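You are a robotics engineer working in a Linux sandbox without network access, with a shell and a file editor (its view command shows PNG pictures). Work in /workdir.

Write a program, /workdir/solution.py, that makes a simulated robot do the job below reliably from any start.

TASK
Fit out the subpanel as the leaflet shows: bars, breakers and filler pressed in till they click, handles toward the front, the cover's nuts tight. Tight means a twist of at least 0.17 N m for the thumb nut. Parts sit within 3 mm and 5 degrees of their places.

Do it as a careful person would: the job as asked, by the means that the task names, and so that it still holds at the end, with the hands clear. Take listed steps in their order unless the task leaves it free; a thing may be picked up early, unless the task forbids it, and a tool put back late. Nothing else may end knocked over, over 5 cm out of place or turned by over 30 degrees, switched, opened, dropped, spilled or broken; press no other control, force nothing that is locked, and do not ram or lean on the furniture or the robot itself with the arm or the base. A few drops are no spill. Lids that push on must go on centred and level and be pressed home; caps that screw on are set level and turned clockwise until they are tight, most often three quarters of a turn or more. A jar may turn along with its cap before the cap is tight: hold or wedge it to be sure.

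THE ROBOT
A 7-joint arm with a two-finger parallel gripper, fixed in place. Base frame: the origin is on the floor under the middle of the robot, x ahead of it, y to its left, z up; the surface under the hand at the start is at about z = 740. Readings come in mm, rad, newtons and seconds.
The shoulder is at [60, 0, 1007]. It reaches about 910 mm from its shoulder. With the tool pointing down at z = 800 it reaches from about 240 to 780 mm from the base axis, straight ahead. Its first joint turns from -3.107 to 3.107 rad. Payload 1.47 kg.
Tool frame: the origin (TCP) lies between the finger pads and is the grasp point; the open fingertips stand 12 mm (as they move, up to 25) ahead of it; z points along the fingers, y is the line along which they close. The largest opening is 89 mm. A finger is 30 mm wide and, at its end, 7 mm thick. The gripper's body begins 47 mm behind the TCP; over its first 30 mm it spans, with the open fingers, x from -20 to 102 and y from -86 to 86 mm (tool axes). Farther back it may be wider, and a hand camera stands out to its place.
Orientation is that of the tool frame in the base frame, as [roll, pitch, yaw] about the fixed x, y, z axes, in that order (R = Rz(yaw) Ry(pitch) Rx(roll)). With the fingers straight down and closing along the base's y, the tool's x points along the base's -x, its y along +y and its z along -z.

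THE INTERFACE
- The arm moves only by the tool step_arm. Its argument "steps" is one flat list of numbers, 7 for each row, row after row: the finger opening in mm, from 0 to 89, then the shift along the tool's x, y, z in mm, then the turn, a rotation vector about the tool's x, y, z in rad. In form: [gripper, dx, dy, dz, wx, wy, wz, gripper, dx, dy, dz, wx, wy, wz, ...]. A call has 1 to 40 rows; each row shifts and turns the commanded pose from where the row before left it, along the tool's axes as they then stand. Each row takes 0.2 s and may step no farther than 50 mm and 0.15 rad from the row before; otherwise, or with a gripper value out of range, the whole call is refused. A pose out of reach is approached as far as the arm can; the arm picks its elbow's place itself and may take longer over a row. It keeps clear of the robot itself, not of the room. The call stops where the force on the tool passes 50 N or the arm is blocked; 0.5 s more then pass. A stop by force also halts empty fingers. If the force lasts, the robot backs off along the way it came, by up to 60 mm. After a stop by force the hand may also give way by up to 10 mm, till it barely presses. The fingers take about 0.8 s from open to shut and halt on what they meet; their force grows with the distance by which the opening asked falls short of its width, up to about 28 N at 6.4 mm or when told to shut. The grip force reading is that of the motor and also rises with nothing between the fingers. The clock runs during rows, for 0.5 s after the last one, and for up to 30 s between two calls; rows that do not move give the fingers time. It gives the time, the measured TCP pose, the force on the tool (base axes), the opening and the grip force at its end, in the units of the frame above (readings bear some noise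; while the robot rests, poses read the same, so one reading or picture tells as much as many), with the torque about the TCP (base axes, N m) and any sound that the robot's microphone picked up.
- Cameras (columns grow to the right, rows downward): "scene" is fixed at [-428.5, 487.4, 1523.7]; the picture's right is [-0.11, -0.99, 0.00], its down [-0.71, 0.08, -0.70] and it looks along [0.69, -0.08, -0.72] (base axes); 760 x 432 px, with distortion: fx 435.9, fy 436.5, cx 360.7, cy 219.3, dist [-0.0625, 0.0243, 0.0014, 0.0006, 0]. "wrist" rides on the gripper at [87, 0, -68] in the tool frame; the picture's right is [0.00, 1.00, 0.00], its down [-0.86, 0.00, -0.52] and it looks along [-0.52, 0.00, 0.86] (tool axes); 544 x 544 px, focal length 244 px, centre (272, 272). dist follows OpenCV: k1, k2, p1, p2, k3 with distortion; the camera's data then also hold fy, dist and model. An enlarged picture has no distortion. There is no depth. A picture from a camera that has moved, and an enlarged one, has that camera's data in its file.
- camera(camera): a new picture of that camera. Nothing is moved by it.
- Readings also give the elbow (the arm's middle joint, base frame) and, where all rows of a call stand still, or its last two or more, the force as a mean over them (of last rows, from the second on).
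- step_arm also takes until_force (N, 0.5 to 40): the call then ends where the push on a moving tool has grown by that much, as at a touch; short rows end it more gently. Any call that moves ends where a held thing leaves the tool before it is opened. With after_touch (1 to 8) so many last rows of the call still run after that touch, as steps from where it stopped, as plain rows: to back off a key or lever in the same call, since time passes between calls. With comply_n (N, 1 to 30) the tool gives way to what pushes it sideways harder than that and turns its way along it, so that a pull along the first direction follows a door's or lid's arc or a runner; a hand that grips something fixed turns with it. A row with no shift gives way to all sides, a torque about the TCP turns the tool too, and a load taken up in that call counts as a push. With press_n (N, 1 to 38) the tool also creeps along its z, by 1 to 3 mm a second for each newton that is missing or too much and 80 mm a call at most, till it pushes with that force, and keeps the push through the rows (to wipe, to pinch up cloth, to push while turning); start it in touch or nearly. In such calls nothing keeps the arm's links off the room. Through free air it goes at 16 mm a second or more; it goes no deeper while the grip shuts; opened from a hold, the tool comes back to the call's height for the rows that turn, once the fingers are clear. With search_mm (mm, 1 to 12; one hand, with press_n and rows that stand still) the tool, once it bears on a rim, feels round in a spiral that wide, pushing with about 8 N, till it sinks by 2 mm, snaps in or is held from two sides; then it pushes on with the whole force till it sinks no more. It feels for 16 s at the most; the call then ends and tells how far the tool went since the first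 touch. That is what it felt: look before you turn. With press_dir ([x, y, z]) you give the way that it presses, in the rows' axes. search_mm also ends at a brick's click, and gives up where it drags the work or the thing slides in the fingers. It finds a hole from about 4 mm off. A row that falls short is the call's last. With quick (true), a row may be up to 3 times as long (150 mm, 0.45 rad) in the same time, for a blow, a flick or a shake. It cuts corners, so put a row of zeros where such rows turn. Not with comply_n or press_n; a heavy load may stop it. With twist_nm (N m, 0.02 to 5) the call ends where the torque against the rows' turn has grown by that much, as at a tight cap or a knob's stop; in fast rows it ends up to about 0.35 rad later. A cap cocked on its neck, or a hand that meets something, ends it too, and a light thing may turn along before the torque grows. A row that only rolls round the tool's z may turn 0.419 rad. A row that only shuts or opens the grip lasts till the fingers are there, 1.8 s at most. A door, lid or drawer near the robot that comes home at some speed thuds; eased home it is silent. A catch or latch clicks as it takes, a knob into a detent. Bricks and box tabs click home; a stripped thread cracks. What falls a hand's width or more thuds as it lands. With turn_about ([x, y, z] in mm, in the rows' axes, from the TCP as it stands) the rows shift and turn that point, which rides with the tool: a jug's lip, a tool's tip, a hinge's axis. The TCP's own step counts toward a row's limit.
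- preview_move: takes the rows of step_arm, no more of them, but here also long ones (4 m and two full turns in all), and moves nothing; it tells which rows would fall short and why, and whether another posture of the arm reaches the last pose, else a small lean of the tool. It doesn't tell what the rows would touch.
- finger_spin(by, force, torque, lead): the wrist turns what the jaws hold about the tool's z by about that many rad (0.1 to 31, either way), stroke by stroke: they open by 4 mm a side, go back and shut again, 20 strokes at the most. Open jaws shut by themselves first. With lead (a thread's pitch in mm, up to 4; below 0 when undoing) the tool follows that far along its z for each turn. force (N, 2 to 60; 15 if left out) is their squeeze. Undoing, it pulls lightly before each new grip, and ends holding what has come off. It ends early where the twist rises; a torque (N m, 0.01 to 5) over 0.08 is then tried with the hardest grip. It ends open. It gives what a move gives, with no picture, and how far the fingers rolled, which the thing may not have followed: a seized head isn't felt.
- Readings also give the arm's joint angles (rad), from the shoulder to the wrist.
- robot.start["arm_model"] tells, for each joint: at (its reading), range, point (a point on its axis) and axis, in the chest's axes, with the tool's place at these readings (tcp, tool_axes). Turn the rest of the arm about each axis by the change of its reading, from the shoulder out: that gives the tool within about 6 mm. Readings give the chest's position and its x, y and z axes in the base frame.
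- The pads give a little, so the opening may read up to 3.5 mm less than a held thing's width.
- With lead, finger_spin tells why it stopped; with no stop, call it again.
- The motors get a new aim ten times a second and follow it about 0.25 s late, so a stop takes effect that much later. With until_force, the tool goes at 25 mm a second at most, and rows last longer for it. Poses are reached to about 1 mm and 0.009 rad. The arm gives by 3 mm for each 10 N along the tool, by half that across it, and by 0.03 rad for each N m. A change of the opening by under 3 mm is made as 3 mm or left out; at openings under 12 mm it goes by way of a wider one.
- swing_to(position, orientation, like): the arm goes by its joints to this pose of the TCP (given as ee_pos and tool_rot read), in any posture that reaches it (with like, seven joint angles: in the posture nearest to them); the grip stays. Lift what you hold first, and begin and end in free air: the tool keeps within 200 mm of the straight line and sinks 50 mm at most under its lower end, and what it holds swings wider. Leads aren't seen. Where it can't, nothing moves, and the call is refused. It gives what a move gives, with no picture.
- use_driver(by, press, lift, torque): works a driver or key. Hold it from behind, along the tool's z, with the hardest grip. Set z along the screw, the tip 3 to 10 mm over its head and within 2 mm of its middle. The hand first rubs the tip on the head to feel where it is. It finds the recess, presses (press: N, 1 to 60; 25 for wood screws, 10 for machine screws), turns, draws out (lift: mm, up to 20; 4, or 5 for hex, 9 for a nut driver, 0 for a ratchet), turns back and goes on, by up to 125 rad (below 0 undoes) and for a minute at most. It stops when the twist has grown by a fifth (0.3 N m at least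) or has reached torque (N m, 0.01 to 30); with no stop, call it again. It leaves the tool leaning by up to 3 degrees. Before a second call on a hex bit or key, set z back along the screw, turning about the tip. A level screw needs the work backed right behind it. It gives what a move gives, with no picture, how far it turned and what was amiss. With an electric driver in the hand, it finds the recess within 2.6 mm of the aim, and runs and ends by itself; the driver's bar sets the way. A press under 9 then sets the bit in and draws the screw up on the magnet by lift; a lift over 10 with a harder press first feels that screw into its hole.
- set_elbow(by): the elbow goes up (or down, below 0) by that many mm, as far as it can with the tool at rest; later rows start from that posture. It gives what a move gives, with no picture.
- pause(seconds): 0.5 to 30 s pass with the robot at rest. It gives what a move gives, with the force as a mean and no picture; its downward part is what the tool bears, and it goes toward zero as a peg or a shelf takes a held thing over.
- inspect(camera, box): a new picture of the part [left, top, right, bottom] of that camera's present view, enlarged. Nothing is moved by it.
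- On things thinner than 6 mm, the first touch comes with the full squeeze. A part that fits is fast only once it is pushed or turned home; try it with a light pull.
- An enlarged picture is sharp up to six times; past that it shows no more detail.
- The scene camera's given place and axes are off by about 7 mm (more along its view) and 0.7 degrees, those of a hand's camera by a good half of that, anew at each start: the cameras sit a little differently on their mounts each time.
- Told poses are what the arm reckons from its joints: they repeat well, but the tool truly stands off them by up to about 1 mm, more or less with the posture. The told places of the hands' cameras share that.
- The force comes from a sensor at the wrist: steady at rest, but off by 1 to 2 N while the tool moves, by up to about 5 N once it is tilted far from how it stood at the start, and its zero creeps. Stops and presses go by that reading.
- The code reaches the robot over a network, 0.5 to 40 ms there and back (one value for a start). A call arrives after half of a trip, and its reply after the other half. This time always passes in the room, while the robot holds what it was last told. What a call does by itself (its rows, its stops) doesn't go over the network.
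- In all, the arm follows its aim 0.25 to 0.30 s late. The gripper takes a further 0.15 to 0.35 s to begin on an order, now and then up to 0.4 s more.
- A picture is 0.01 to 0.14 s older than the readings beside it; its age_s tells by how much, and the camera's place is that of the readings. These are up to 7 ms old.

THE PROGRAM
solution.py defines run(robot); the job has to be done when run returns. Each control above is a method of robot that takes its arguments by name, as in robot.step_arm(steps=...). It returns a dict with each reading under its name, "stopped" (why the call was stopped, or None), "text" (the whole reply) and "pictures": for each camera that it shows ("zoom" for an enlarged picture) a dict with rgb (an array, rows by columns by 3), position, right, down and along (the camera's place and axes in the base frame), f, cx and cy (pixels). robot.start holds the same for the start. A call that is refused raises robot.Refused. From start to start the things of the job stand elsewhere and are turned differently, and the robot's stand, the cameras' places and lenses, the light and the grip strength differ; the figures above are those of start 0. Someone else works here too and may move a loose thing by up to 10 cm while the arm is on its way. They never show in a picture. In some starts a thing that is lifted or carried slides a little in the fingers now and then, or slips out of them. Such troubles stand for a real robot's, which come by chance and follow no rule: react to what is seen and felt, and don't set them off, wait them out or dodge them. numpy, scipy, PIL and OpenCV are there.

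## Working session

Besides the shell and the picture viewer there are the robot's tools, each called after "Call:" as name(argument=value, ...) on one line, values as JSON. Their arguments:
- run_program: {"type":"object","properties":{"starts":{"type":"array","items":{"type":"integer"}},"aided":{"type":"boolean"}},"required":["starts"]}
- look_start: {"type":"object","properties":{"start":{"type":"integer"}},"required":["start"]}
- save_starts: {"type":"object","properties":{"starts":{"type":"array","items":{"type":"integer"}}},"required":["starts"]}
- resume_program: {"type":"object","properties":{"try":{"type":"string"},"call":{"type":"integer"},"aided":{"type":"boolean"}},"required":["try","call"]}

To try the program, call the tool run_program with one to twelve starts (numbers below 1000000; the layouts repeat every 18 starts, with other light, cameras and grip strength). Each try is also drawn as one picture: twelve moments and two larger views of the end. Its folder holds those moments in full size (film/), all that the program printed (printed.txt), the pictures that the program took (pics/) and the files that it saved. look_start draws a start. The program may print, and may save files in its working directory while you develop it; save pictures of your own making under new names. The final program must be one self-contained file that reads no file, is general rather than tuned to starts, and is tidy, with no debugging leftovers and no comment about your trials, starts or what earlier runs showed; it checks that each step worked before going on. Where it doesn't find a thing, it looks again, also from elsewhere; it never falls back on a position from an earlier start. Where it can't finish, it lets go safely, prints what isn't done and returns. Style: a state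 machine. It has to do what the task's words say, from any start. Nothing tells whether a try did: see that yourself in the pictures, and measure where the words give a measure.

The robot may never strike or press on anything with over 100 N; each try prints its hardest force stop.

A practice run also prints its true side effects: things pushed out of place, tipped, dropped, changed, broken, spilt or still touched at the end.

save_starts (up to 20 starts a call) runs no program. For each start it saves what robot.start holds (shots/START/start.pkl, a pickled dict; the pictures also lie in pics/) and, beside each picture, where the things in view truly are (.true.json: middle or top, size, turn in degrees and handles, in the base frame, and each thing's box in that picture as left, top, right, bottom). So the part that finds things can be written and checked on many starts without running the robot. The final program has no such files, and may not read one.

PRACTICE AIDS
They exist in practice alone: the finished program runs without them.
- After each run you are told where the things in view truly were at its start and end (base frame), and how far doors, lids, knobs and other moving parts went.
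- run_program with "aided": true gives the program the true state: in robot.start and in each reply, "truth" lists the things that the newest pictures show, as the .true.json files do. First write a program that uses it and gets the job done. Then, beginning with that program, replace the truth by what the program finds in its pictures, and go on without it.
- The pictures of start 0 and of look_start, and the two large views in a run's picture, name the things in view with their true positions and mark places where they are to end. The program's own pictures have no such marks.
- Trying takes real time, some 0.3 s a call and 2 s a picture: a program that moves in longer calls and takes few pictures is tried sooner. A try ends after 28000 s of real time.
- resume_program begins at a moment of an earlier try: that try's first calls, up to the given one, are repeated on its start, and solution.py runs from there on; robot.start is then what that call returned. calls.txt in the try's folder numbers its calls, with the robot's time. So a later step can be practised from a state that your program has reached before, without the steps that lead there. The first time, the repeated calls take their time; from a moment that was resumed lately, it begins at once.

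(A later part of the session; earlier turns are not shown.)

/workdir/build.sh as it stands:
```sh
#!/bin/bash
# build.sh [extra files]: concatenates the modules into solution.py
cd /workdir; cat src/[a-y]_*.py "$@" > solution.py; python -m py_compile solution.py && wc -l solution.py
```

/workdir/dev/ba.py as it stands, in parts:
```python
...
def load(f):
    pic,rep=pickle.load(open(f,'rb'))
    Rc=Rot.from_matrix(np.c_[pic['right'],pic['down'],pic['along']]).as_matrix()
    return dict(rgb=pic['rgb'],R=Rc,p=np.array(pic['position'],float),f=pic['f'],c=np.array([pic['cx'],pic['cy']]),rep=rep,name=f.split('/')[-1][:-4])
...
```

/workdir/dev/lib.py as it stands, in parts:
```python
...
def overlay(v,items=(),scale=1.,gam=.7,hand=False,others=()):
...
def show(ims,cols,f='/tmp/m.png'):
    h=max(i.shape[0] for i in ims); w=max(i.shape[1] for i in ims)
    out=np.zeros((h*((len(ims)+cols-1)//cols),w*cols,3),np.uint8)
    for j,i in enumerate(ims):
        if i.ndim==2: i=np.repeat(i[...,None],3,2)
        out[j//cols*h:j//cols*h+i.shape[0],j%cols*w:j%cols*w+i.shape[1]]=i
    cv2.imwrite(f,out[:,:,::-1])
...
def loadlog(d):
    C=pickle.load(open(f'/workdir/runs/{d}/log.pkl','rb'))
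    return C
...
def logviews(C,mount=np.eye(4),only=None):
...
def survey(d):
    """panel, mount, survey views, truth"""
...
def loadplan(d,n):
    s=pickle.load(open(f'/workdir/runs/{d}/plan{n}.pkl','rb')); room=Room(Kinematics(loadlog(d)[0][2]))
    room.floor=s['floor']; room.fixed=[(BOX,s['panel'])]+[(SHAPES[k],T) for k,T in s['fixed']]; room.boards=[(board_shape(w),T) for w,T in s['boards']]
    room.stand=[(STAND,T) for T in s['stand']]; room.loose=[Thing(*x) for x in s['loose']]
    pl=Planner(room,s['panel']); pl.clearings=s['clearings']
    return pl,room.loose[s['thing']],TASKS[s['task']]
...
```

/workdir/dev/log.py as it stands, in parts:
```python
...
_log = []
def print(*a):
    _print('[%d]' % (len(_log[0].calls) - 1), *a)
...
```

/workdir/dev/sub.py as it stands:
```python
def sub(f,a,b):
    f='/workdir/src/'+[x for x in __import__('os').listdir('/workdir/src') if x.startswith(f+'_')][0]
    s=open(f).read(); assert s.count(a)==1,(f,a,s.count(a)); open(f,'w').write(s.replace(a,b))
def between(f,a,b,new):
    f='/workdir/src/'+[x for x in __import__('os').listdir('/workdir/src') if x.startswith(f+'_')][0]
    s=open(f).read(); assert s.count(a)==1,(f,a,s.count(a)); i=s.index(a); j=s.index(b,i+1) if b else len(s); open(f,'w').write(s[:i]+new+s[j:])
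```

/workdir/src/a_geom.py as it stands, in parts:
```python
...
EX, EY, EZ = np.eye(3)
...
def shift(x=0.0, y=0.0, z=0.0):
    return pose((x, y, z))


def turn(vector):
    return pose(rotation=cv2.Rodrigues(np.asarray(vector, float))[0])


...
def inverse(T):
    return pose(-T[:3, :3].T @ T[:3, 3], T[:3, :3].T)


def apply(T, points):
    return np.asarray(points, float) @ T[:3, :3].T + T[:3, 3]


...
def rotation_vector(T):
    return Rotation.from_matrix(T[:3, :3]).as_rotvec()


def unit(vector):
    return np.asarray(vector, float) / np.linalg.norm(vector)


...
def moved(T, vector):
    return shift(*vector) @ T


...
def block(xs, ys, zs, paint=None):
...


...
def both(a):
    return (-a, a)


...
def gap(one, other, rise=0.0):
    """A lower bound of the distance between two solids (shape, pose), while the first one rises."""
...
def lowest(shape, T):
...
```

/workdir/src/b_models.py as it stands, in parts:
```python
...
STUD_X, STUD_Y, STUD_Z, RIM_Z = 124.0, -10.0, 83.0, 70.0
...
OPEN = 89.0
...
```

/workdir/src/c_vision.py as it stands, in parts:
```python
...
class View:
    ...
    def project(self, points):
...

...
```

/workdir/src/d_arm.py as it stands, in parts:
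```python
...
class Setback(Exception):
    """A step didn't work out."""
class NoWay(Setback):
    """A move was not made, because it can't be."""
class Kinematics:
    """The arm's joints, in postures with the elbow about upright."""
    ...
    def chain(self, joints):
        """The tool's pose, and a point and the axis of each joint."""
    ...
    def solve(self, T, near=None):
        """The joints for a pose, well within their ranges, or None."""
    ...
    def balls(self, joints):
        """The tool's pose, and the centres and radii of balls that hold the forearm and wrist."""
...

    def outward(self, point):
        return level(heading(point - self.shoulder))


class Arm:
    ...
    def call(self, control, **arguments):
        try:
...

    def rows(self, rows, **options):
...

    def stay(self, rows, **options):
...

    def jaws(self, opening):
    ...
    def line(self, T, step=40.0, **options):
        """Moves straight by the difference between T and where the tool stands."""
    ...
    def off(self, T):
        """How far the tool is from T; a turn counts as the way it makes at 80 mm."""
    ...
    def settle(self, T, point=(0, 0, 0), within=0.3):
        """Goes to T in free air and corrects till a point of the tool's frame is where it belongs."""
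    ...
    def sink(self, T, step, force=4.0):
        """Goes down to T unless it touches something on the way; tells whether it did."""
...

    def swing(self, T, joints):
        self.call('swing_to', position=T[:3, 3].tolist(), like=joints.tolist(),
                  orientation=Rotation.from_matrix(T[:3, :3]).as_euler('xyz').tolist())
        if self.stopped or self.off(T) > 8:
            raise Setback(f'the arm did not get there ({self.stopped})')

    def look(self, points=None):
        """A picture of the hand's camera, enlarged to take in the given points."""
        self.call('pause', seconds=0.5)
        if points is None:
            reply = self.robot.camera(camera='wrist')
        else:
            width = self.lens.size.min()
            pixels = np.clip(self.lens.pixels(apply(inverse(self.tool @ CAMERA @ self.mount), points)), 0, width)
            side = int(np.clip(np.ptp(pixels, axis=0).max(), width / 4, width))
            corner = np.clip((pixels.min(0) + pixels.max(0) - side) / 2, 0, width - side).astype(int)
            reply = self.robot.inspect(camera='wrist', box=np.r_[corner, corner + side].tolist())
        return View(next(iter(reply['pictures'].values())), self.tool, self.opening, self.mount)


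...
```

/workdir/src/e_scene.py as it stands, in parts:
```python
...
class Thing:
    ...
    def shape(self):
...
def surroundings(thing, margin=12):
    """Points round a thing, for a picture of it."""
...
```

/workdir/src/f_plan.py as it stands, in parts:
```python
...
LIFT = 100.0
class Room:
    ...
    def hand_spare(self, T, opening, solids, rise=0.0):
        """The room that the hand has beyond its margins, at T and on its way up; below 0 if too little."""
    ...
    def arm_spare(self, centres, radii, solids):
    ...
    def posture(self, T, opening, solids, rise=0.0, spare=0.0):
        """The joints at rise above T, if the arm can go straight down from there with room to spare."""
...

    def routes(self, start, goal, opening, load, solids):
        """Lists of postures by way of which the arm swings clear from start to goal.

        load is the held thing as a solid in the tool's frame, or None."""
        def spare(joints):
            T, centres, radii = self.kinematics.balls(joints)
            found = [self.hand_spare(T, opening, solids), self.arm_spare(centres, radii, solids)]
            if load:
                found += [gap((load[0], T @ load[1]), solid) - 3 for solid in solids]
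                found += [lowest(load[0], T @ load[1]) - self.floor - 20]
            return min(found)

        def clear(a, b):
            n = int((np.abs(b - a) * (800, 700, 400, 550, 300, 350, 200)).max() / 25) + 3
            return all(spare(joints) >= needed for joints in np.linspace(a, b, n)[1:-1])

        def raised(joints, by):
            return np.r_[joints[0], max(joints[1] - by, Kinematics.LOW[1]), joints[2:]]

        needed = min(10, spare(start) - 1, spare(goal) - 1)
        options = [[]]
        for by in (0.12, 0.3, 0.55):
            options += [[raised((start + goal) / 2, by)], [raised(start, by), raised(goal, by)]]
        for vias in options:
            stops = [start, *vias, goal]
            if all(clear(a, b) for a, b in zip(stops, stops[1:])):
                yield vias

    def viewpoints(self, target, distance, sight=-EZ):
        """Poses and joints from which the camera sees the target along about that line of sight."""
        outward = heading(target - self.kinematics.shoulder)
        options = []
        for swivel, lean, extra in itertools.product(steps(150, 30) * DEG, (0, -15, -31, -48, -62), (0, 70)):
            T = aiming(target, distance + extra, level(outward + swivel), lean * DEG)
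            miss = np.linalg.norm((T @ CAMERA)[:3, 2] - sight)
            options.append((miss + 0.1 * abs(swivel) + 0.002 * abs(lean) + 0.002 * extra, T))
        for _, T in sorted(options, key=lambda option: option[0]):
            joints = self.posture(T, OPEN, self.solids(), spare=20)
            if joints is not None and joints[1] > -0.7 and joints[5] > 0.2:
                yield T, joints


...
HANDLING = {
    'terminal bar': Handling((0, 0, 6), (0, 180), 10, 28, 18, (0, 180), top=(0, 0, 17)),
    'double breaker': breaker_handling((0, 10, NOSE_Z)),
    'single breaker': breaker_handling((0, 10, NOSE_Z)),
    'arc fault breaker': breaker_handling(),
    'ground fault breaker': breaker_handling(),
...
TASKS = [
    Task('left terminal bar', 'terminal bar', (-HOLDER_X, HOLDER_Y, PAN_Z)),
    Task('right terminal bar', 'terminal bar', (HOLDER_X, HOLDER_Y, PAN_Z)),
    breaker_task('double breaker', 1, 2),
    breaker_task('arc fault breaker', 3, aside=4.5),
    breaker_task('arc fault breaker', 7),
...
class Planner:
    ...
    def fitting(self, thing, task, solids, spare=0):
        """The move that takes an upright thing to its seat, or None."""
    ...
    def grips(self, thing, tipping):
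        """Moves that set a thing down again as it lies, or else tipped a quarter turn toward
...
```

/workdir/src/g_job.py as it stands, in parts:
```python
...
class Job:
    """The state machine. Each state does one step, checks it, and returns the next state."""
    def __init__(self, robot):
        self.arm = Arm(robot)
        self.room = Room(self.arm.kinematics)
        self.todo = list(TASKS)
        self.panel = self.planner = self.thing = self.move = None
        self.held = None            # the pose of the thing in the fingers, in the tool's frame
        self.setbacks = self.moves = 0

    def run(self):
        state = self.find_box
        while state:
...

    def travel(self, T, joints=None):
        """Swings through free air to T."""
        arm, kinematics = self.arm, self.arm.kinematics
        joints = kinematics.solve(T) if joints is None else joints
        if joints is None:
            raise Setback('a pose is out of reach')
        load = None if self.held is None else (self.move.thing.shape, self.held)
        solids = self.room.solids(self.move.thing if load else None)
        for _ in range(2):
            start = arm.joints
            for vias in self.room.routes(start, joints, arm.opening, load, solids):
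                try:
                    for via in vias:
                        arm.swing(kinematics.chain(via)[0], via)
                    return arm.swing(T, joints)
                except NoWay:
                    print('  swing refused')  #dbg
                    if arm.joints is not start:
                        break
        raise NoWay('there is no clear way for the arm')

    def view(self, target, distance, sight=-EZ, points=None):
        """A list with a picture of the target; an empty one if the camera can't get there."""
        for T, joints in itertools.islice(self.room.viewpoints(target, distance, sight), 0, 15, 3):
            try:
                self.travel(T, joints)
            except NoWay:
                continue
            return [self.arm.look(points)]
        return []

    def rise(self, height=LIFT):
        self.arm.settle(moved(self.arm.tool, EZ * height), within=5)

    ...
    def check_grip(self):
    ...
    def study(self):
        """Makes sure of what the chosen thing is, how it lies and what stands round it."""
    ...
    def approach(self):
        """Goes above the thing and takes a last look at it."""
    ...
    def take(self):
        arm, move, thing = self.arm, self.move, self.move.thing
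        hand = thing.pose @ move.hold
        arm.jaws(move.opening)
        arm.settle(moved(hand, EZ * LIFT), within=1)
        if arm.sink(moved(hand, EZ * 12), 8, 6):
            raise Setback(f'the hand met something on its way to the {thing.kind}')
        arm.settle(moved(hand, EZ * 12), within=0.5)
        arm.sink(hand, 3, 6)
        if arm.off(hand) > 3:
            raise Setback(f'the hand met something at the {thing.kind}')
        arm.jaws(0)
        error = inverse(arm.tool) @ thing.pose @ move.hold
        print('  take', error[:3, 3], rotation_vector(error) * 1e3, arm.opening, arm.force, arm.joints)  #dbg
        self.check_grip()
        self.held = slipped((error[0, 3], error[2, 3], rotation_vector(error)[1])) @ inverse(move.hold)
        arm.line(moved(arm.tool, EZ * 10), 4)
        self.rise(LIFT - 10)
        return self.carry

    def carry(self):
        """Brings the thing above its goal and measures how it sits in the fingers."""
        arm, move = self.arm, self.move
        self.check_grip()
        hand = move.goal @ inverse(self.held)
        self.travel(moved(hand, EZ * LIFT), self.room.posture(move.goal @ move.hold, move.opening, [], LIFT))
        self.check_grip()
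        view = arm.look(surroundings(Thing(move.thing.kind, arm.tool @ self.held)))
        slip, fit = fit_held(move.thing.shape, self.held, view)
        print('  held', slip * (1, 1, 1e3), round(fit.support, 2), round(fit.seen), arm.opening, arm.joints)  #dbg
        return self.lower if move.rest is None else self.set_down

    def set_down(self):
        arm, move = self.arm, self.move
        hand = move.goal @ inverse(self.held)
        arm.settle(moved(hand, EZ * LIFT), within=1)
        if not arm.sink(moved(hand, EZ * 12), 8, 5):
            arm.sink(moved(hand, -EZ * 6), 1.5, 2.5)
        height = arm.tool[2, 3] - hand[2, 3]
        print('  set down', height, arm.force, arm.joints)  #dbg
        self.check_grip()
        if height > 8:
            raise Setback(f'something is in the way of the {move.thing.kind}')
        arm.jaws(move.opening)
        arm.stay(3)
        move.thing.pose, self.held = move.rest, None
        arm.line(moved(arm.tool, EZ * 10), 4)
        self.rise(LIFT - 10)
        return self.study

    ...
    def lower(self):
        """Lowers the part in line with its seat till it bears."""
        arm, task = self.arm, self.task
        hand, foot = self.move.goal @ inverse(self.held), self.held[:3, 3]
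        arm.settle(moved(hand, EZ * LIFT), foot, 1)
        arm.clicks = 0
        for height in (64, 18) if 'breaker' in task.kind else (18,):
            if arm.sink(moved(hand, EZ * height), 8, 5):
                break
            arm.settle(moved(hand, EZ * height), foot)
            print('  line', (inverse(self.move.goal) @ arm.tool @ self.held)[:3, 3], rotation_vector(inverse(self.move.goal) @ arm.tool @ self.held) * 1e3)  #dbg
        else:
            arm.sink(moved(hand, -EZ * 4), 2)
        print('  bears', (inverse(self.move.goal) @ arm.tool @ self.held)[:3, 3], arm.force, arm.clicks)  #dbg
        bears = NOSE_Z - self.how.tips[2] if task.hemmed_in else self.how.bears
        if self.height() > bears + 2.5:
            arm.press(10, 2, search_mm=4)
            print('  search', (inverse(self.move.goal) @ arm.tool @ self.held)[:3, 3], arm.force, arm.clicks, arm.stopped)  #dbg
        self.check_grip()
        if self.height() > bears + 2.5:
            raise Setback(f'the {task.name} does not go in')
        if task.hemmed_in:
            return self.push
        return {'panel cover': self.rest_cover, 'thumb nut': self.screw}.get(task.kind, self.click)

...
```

```bash
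cd /workdir; for s in 10 11 12 13; do echo == $s; awk '/ plan /{k=$3" "$4" "$NF} /held \[/{sub(/.*held /,""); sub(/ \[[^\[]*$/,""); printf "\n%s | %s", k, $0} /  bears /{sub(/.*  bears /,""); sub(/\] .*/,"]"); printf " bears %s", $0} /set down/{printf " down %.1f", $4}' runs/016_start$s/printed.txt; echo; done; python - <<'E'
exec(open('/workdir/dev/lib.py').read())
C=loadlog('016_start10')
for i in (120,233,326): print(C[i][2]['text'][-420:],'\n')
t=[(i,c[0],c[2]['time_s']) for i,c in enumerate(C[276:303],276) if not isinstance(c[2],str) and 'time_s' in c[2]]; print(t)
E
```

```text
== 10

terminal bar 10 | [ 2.   -0.94 -2.43] 0.67 70 10.1 bears [-0.08  0.26  3.1 ]
terminal bar 80 | [-1.53 -0.84 75.91] 0.75 165 79.9 down 84.9
terminal bar 80 | [ 0.85 -0.95 27.22] 0.68 132 79.9 down 0.9
terminal bar 10 | [0.12 0.28 3.95] 0.65 67 10.1 bears [-1.23  0.4   5.79]
double breaker 42 | [-1.52  1.23  7.28] 0.59 219 41.9 bears [-0.72 -0.43  1.28]
arc fault 42 | [  0.85   1.14 -23.55] 0.72 185 41.9 bears [-0.35  0.57  2.16]
== 11

terminal bar 16 | [ 1.71 -1.21 11.89] 0.56 112 17.9 down -0.3
terminal bar 80 | [-0.12  0.16 19.7 ] 0.75 132 80.0 down 1.4
terminal bar 10 | [0.25 0.76 1.81] 0.72 63 10.1 bears [-0.76 -1.03  7.99]
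terminal bar 80 | [ -0.98   1.55 109.66] 0.74 166 80.0 down 3.5
terminal bar 10 | [ 0.31  0.8  -0.65] 0.73 63 10.1 bears [-0.36  0.46  4.81]
double breaker 50 | [-0.76  1.18 -1.  ] 0.64 108 49.9 down 0.1
double breaker 42 | [-1.89  2.55  4.36] 0.64 216 42.1 bears [ 0.41 -0.85  2.97]
arc fault 42 | [  1.39   1.34 -35.85] 0.74 170 42.1 bears [-0.5  -0.09  2.2 ]
arc fault 42 | [-3.1   1.32 30.12] 0.75 170 42.1 bears [-1.31  0.19  1.73]
single breaker 42 | [ -1.2    1.51 -11.35] 0.68 160 42.1 bears [-0.42 -0.06  1.92]
ground fault 42 | [  1.04   0.6  -19.98] 0.54 166 42.1 bears [-0.26 -0.22  2.6 ]
single breaker 74 | [-0.24 -0.63 12.2 ] 0.76 159 74.1 down -0.3
single breaker 42 | [ -0.87   1.74 -11.23] 0.76 154 42.1 bears [-0.73 -0.    7.81]
panel cover 8 | [ 0.44  1.93 -4.04] 0.57 289 8.2 bears [-0.59 -0.06 -0.42]
thumb nut 24 | [ -5.76   6.24 -23.5 ] 0.74 62 24.6 bears [ 1.08 -0.61  6.44]
thumb nut 24 | [ -5.05   5.8  -23.94] 0.75 63 25.0 bears [0.63 1.08 5.99]
filler plate 6 | [ -1.68   2.58 -11.67] 0.77 36 5.9 bears [-0.39  0.34  0.96]
== 12

terminal bar 16 | [ 0.28 -0.66 23.7 ] 0.54 115 18.0 down 0.5
terminal bar 80 | [ -0.16  -1.62 114.03] 0.82 132 79.9 down 0.6
terminal bar 10 | [ 0.64 -0.18  0.95] 0.61 67 10.1 bears [ 0.56 -0.39  3.7 ]
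terminal bar 80 | [  0.96  -0.03 -41.13] 0.9 194 79.9 down -0.7
terminal bar 80 | [ 0.02 -0.08 32.34] 0.73 134 79.9 down 1.2
terminal bar 10 | [  0.57   0.48 -15.03] 0.82 68 10.1 bears [-0.32 -0.26  3.95]
double breaker 42 | [-0.51  1.47  4.07] 0.7 217 41.9 bears [-0.26 -0.18  7.48]
arc fault 42 | [-0.07 -0.06 -8.99] 0.73 166 41.9 bears [-0.27 -0.24  1.29]
arc fault 42 | [ -0.46   0.84 -15.21] 0.71 173 41.9 bears [0.13 0.   1.95]
single breaker 42 | [ -1.14   1.42 -14.41] 0.74 145 41.9 bears [0.17 0.44 1.5 ]
ground fault 42 | [  1.28  -0.04 -35.59] 0.74 166 41.9 bears [-0.05 -0.09  1.15]
single breaker 42 | [-0.05  1.18 -5.  ] 0.71 154 41.9 bears [-0.52  0.71  9.22]
panel cover 8 | [0.36 0.58 1.12] 0.64 269 7.9 bears [ 0.51  0.04 -1.09]
thumb nut 24 | [ -2.75   3.58 -61.14] 0.79 54 24.5 down 0.1
thumb nut 24 | [ -4.14   5.4  -53.07] 0.75 60 24.5 bears [1.17 0.57 5.57]
thumb nut 24 | [ -5.47   5.67 -25.31] 0.76 64 24.8 bears [0.96 0.69 5.88]
filler plate 6 | [-1.71  1.77 19.21] 0.79 36 5.9 bears [-0.99  0.33  0.69]
== 13

terminal bar 10 | [ 0.02  0.02 16.83] 0.82 65 10.0 down 1.3
terminal bar 10 | [ 1.61 -0.45  0.5 ] 0.72 68 10.0 bears [-0.2   0.05  3.74]
terminal bar 16 | [ 1.27 -0.69 15.27] 0.51 111 18.0 down 0.1
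terminal bar 80 | [ 0.16 -0.45 69.17] 0.71 164 80.0 down 1.2
terminal bar 10 | [  1.     0.15 -12.11] 0.8 68 10.0 bears [-0.03 -0.09  3.71]
double breaker 50 | [ 0.43 -1.31 -4.22] 0.86 81 49.9 down -0.8
double breaker 42 | [-1.58  1.06  3.32] 0.65 217 42.0 bears [0.07 0.16 7.1 ]
arc fault 74 | [-1.   -0.07 -7.45] 0.79 130 74.0 down -0.2
arc fault 42 | [-0.02  1.   -7.32] 0.69 166 42.0 bears [-0.29 -0.07  1.46]
arc fault 74 | [ 1.4  -3.02 55.52] 0.75 116 74.0 down -1.8
arc fault 74 | [-1.53  0.36 -0.19] 0.68 184 74.0 down 0.6
arc fault 42 | [ -0.19   1.19 -23.58] 0.75 173 42.0 bears [-0.14  0.05  1.88]
single breaker 42 | [ -0.63   2.05 -28.35] 0.71 149 42.0 bears [0.38 0.2  8.36]
ground fault 42 | [  1.94   0.74 -29.48] 0.59 171 42.0 bears [-0.34 -0.26  1.7 ]
single breaker 25 | [ 0.14  0.09 -9.29] 0.74 60 24.8 down -0.2
single breaker 25 | [  0.03   0.34 -17.88] 0.74 59 24.8 down 0.1
single breaker 25 | [  0.22   0.02 -16.89] 0.75 59 24.8 down -0.1
single breaker 25 | [  0.28  -0.19 -22.17] 0.74 59 24.8 down 0.2
moment: [0.01, -0.03, 0.01]
finger_gap: 64.1
finger_force: 2.0
joint angles: [-0.014, 0.311, -0.023, 2.077, -0.206, 0.578, -2.41]
elbow: [200.0, -2.8, 1270.0]
joints allow a turn about the tool's z of: [6.283, -0.698]
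chest position: [0.1, -0.1, 1006.8]
chest axes: [[1.0, 0.0, 0.0], [0.0, 1.0, 0.0], [0.0, 0.0, 1.0]]
heard: thud
stopped in row 3: the held thing left the tool; the commanded pose is now the measured one 

.14, -0.302, 0.269]
wrist_force: [1.0, -0.7, -0.6]
moment: [0.06, 0.1, 0.01]
finger_gap: 52.4
finger_force: 2.0
joint angles: [0.314, 0.499, -0.218, 1.806, 0.269, 0.56, -0.339]
elbow: [239.9, 46.0, 1240.0]
chest position: [0.3, -0.1, 1007.1]
chest axes: [[1.0, -0.0001, -0.0002], [0.0001, 1.0, 0.0001], [0.0002, -0.0001, 1.0]]
heard: thud
stopped: the held thing left the tool; the commanded pose is now the measured one 

_rot: [-3.136, 0.007, -0.81]
wrist_force: [-1.4, 1.5, 0.0]
moment: [-0.12, -0.14, -0.02]
finger_gap: 12.4
finger_force: 2.5
joint angles: [0.911, 0.195, 0.052, 1.906, -0.005, 1.035, 1.775]
elbow: [124.0, 87.1, 1284.0]
chest position: [-0.4, 0.1, 1006.9]
chest axes: [[1.0, 0.0004, 0.0002], [-0.0004, 1.0, -0.0002], [-0.0002, 0.0002, 1.0]]
stopped: the held thing left the tool; the commanded pose is now the measured one 

[(276, 'step_arm', 410.6), (277, 'step_arm', 411.4), (278, 'step_arm', 412.1), (279, 'step_arm', 412.9), (280, 'step_arm', 413.6), (281, 'step_arm', 415.0), (282, 'step_arm', 416.8), (283, 'step_arm', 418.0), (284, 'step_arm', 419.1), (285, 'swing_to', 421.6), (286, 'pause', 422.6), (288, 'step_arm', 424.7), (289, 'step_arm', 425.4), (290, 'step_arm', 426.2), (291, 'step_arm', 426.9), (292, 'step_arm', 427.7), (293, 'step_arm', 428.4), (294, 'step_arm', 430.9), (295, 'step_arm', 431.6), (296, 'step_arm', 432.4), (297, 'step_arm', 435.2), (298, 'step_arm', 437.4), (299, 'step_arm', 439.5), (300, 'step_arm', 441.1), (301, 'step_arm', 442.2), (302, 'step_arm', 443.6)]
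```

```bash
cd /workdir
cat > /tmp/h.py <<'E'
exec(open('/workdir/dev/lib.py').read())
import re
d=sys.argv[1]; C=loadlog(d); P,M,_,_=survey(d)
L=open(f'/workdir/runs/{d}/printed.txt').read().split('\n')
ims=[]
for l in L:
    m=re.match(r'\[(\d+)\] plan (\w+ \w+( breaker)?) (final)?',l)
    if m: kind,final=m[2],m[4]
    m=re.match(r'\[(\d+)\]   held',l)
    if m and final:
        v=logviews(C,M,[int(m[1])])[0]
        how=HANDLING[kind]
        ims.append(cv2.resize(overlay(v,[],1),(400,400),interpolation=cv2.INTER_AREA)); print(m[1],kind,v.f)
show(ims,4)
E
rm -f /tmp/m.png; python /tmp/h.py 016_start11
```

```text
140 terminal bar 642.4
237 terminal bar 639.3
347 double breaker 437.4
388 arc fault breaker 492.5
430 arc fault breaker 476.6
578 single breaker 461.7
619 ground fault breaker 488.9
773 single breaker 480.0
816 panel cover 244.4
848 thumb nut 904.6
880 thumb nut 910.8
918 filler plate 801.0
```

View /tmp/m.png

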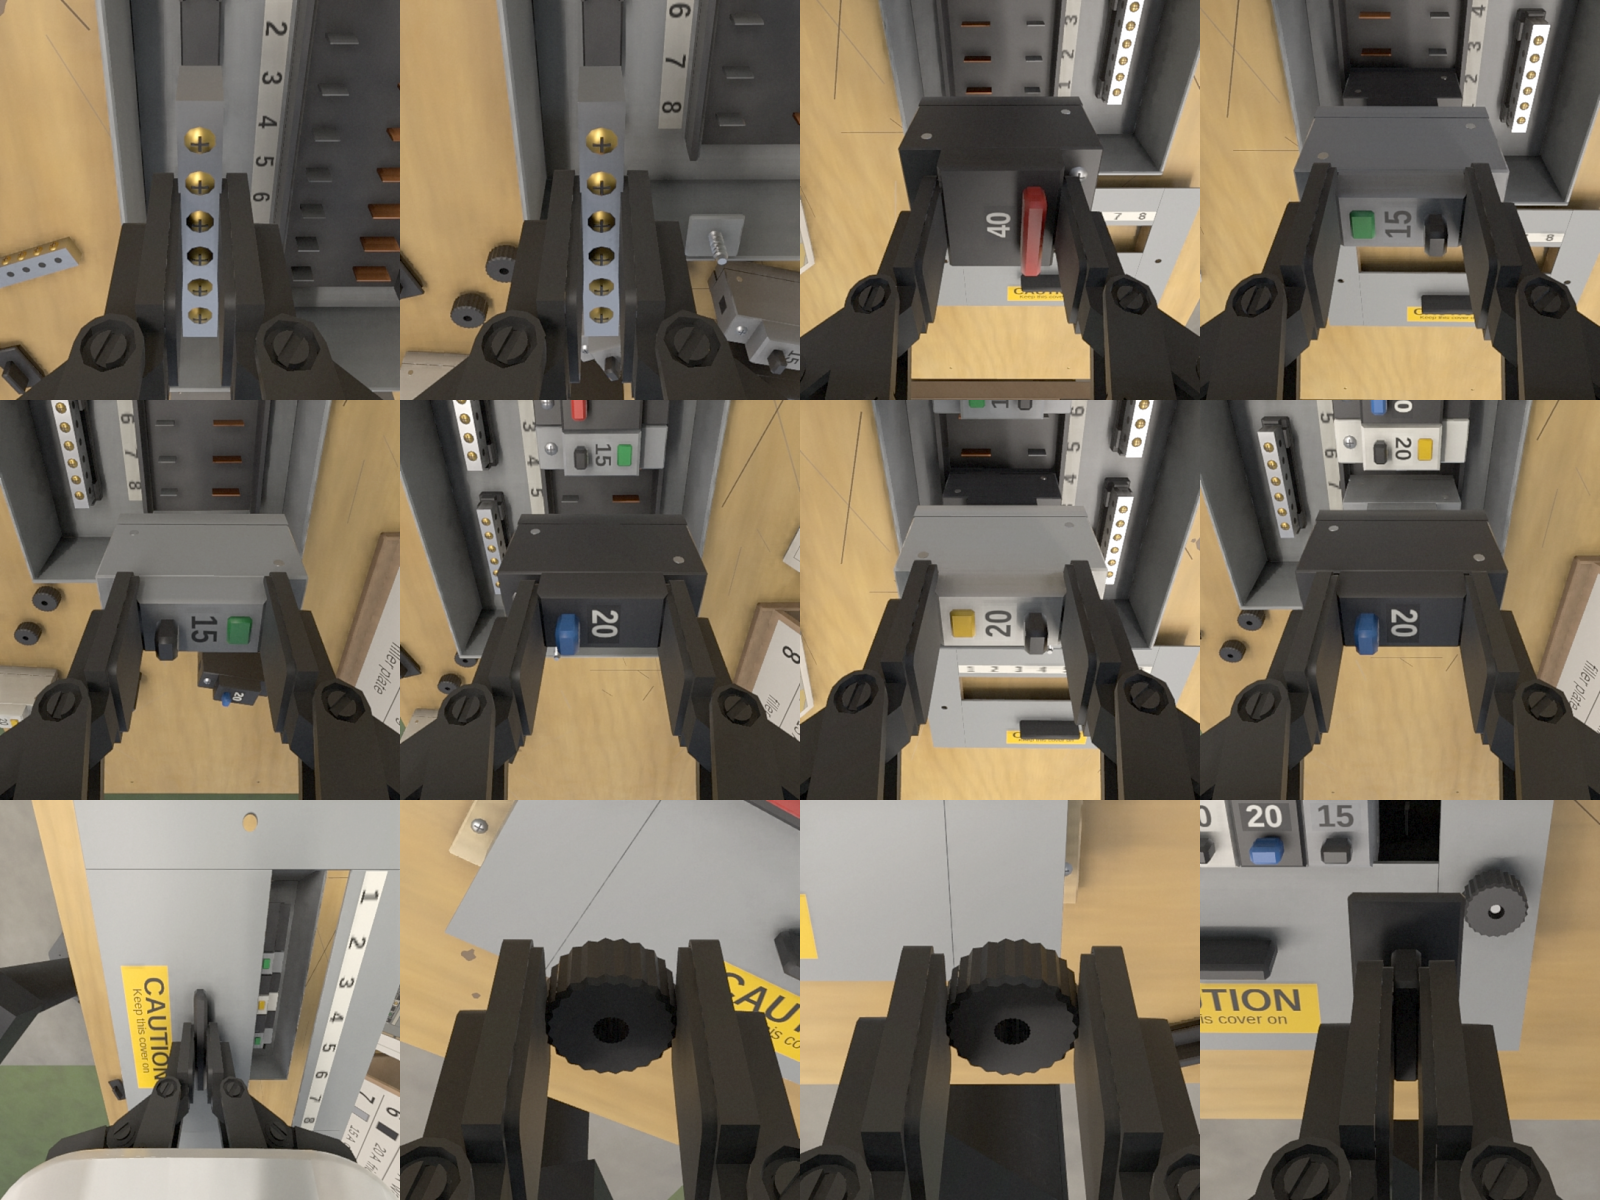

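```bash
cd /workdir; cat > /tmp/h.py <<'E'
exec(open('/workdir/dev/lib.py').read())
ims=[]
for d,ns in (('016_start11',(867,901)),('016_start12',(567,658))):
    C=loadlog(d); P,M,_,_=survey(d)
    for n in ns:
        pl,th,task=loadplan(d,n)
        for v in logviews(C,M,range(n-4,n+1)):
            c=v.project(th.middle); s=5.; r=36 if 'nut' in th.kind else 45; s=200/r
            im=overlay(v,[],s,.55); im2=overlay(v,[th.solid],s,.55)
            x,y=((c+.5)*s).astype(int)
            ims+= [np.vstack([im[y-150:y+150,x-200:x+200],im2[y-150:y+150,x-200:x+200]])]
            print(d,v.n,v.f,np.degrees(np.arccos(-v.camera[2,2])))
show(ims,4)
E
rm -f /tmp/m.png; python /tmp/h.py
```

```text
016_start11 864 244.4 31.313656305430595
016_start11 867 244.4 31.48481795720741
016_start11 898 244.4 30.568138634281993
016_start11 901 244.4 31.42608389120401
016_start12 564 244.4 31.20778602833963
016_start12 567 244.4 30.672127716941898
016_start12 655 244.4 30.557610831282034
016_start12 658 244.4 31.608851402811098
```

View /tmp/m.png

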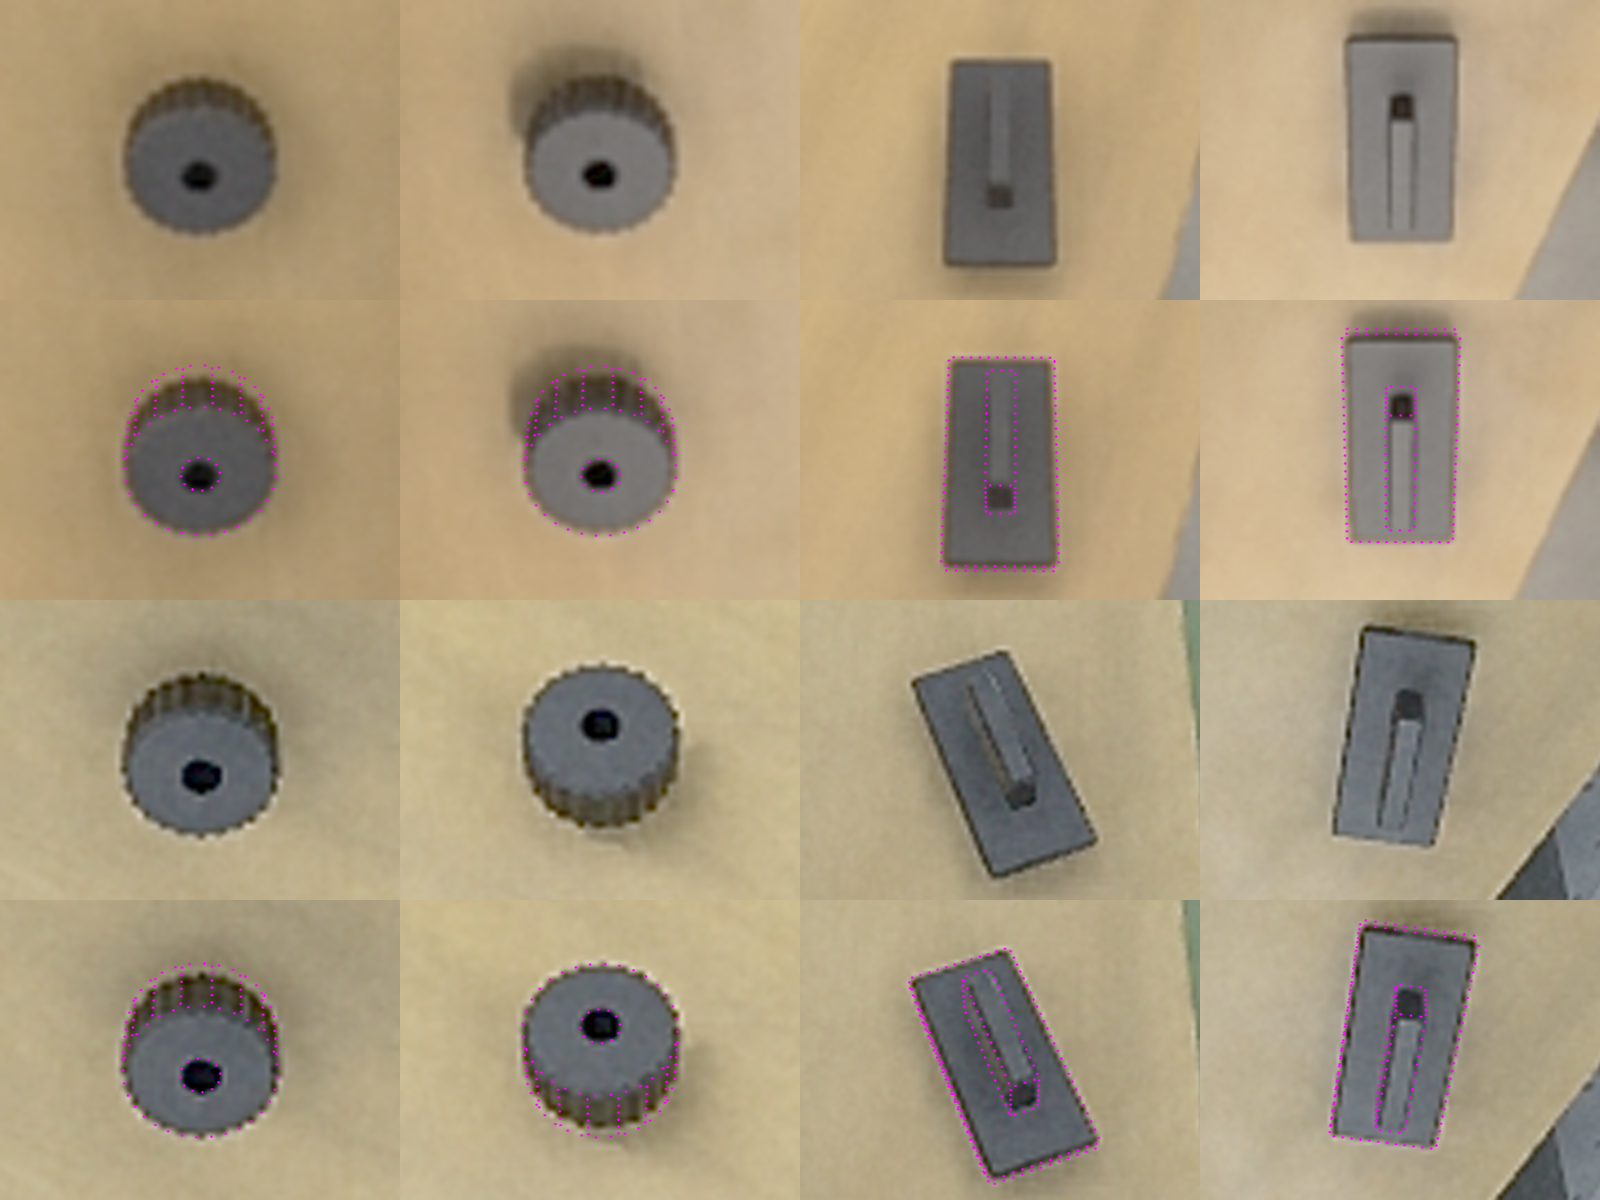

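```bash
cd /workdir; cp -r src /tmp/src_v1; python - <<'E'
exec(open('dev/sub.py').read())
between('d','''    def swing(self, T, joints):''','''    def look(self''','''    def swing(self, T, joints):
        """Goes to T by the joints; where the robot refuses that, by rows along the same way."""
        try:
            self.call('swing_to', position=T[:3, 3].tolist(), like=joints.tolist(),
                      orientation=Rotation.from_matrix(T[:3, :3]).as_euler('xyz').tolist())
        except NoWay:
            print('  swing refused')  #dbg
            way = self.kinematics.between(self.joints, joints, 30)
            stops = [self.tool] + [self.kinematics.chain(posture)[0] for posture in way] + [T]
            changes = [inverse(a) @ b for a, b in zip(stops, stops[1:])]
            self.rows([np.r_[change[:3, 3], rotation_vector(change)] for change in changes])
        if self.stopped:
            raise Setback(f'the arm was stopped ({self.stopped})')
        if self.off(T) > 8:
            raise NoWay('the arm fell short')

''')
sub('d','''    def outward(self, point):''','''    @staticmethod
    def between(start, goal, step):
        """The postures on the way between two others, so close that no part of the arm goes much over a step."""
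        return np.linspace(start, goal, int(np.abs(goal - start) @ (800, 700, 400, 550, 300, 350, 240) / step) + 3)[1:-1]

    def outward(self, point):''')
between('f','''    def routes(self, start''','''    def viewpoints''','''    def spare(self, joints, opening, load, solids):
        """The room that the arm has in a posture. load is the held thing as a solid in the tool's frame, or None."""
        T, centres, radii = self.kinematics.balls(joints)
        found = [self.hand_spare(T, opening, solids), self.arm_spare(centres, radii, solids)]
        if load:
            found += [gap((load[0], T @ load[1]), solid) - 3 for solid in solids]
            found += [lowest(load[0], T @ load[1]) - self.floor - 10]
        return min(found)

    def clear(self, stops, needed, *state):
        """Whether the arm has the needed room all along a swing through some postures."""
        return all(self.spare(joints, *state) >= needed
                   for a, b in zip(stops, stops[1:]) for joints in self.kinematics.between(a, b, 40))

    def route(self, start, goal, *state):
        """The postures by way of which the arm swings clear from start to goal."""
        def raised(joints, by):
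            return np.r_[joints[0], max(joints[1] - by, Kinematics.LOW[1]), joints[2:]]

        needed = min(10, self.spare(start, *state) - 1, self.spare(goal, *state) - 1)
        options = [[]]
        for by in (0.12, 0.3, 0.55):
            options += [[raised((start + goal) / 2, by)], [raised(start, by), raised(goal, by)]]
        for vias in options:
            if self.clear([start, *vias, goal], needed, *state):
                return vias
        raise NoWay('there is no clear way for the arm')

''')
between('g','''    def travel(self, T''','''    def view(self''','''    def state(self):
        """The opening, the load and the solids that a swing has to allow for."""
        if self.held is None:
            return self.arm.opening, None, self.room.solids()
        return self.arm.opening, (self.move.thing.shape, self.held), self.room.solids(self.move.thing)

    def travel(self, T, joints=None):
        """Swings through free air to T."""
        arm, kinematics = self.arm, self.arm.kinematics
        joints = kinematics.solve(T) if joints is None else joints
        if joints is None:
            raise NoWay('a pose is out of reach')
        for via in self.room.route(arm.joints, joints, *self.state()):
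            arm.swing(kinematics.chain(via)[0], via)
        arm.swing(T, joints)

''')
sub('g','''        arm.line(moved(arm.tool, EZ * 10), 4)
        self.rise(LIFT - 10)
        return self.carry
''','''        self.as_taken = arm.look(surroundings(thing))
        pickle.dump((thing.kind, self.held), open('held%d.pkl' % (len(_log[0].calls) - 1), 'wb'))  #dbg
        return self.carry
''')
between('g','''    def carry(self):''','''        self.check_grip()
        view = arm.look''','''    def carry(self):
        """Carries the thing, no higher than need be, above its goal and measures how it sits in the fingers."""
        arm, move, kinematics = self.arm, self.move, self.arm.kinematics
        ends = arm.tool, move.goal @ inverse(self.held)
        postures = arm.joints, kinematics.solve(move.goal @ move.hold)
        for height in (30, 60, 90, 110):
            start, end = (moved(T, EZ * max(30, self.room.floor + height - lowest(move.thing.shape, T @ self.held)))
                          for T in ends)
            stops = [kinematics.solve(T, near) for T, near in zip((start, end), postures)]
            if all(stop is not None for stop in stops) and self.room.clear(stops, 12, *self.state()):
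                break
        print('  carry', height)  #dbg
        if arm.sink(moved(arm.tool, EZ * 10), 5, 15):
            raise Setback(f'the {move.thing.kind} did not come up ({arm.stopped})')
        arm.settle(start, within=5)
        self.travel(end, stops[1])
''')
sub('g','''        arm.settle(moved(hand, EZ * LIFT), within=1)
        if not arm.sink(moved(hand, EZ * 12), 8, 5):
            arm.sink(moved(hand, -EZ * 6), 1.5, 2.5)''','''        if not arm.sink(moved(hand, EZ * 12), 8, 5):
            arm.sink(moved(hand, -EZ * 6), 1.5, 2.5)''')
sub('g','''        arm.settle(moved(hand, EZ * LIFT), foot, 1)
        arm.clicks = 0
        for height in (64, 18) if 'breaker' in task.kind else (18,):
''','''        arm.settle(moved(hand, EZ * self.height()), foot, 2)
        arm.clicks = 0
        for height in (64, 18) if 'breaker' in task.kind else (18,):
''')
sub('g','''    def rise(self''','''    def box_views(self):
        """Pictures of the box from four sides; the same ones each time."""
        arm, middle = self.arm, apply(self.panel, EZ * 40)
        arm.jaws(OPEN)
        if not self.box_stands:
            for side in (EX, EY, -EX, -EY):
                sight = unit(0.45 * self.panel[:3, :3] @ side - EZ)
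                if self.view(middle, 300, sight, self.box_frame()):
                    self.box_stands.append((arm.tool, arm.joints))
        views = []
        for T, joints in self.box_stands:
            self.travel(T, joints)
            views.append(arm.look(self.box_frame()))
        return views

    def box_frame(self):
        return apply(self.panel, block(both(150), both(104), (15, RIM_Z)).corners)

    def rise(self''')
sub('g','''        self.setbacks = self.moves = 0

    def run''','''        self.setbacks = self.moves = 0
        self.box_stands = []

    def run''')
E
cat > dev/drops.py <<'E'


# ---- dev: drop parts into the box and take pictures
def _collect(self):
    rng = np.random.default_rng(int(abs(self.panel[0, 3]) * 10))
    room, arm = self.room, self.arm
    n = lambda: len(_log[0].calls) - 1
    out = []
    def views():
        a = n(); self.box_views(); return a, n()
    last = views()
    order = list(room.loose); rng.shuffle(order)
    order.sort(key=lambda t: t.kind == 'panel cover')
    for thing in order:
        try:
            self.thing = thing
            self.todo = [t for t in TASKS if t.kind == thing.kind][:1]
            self.study()
            solids = room.solids(thing)
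            move = self.planner.fitting(thing, self.task, solids)
            if move is None:
                move = next((m for m in self.planner.grips(thing, False) if room.posture(thing.pose @ m.hold, m.opening, solids, LIFT) is not None), None)
                if move is None: continue
                move.goal = moved(thing.pose, (0, 0, 0))
            self.move = move
            self.approach(); self.take(); self.rise(110)
            goal = move.goal.copy()
            goal[:3, 3] += apply(self.panel, (rng.uniform(-120, 120), rng.uniform(-80, 60), 0)) - apply(goal, thing.shape.middle)
            goal = moved(goal, EZ * (room.floor + 115 - lowest(thing.shape, goal)))
            c = goal[:3, 3]; goal = shift(*c) @ turn(EZ * rng.uniform(-.5, .5)) @ shift(*-c) @ goal
            self.travel(goal @ move.hold)
            arm.grip = min(OPEN, move.width + 25); d = rng.normal(size=2) * 5
            arm.rows([np.r_[d, 0, 0, 0, 0]] * 4); arm.stay(3)
            self.held = None; room.loose.remove(thing)
            self.rise(30)
            now = views()
            out.append((thing.kind, last, now)); last = now
            print('dropped', out[-1])
        except Setback as e:
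            print('setback', e); self.held = None; self.rise(50)
        pickle.dump((self.panel, arm.mount, out), open('drops.pkl', 'wb'))
Job.choose = _collect
E
./build.sh dev/log.py dev/drops.py
```

```text
1897 solution.py
```

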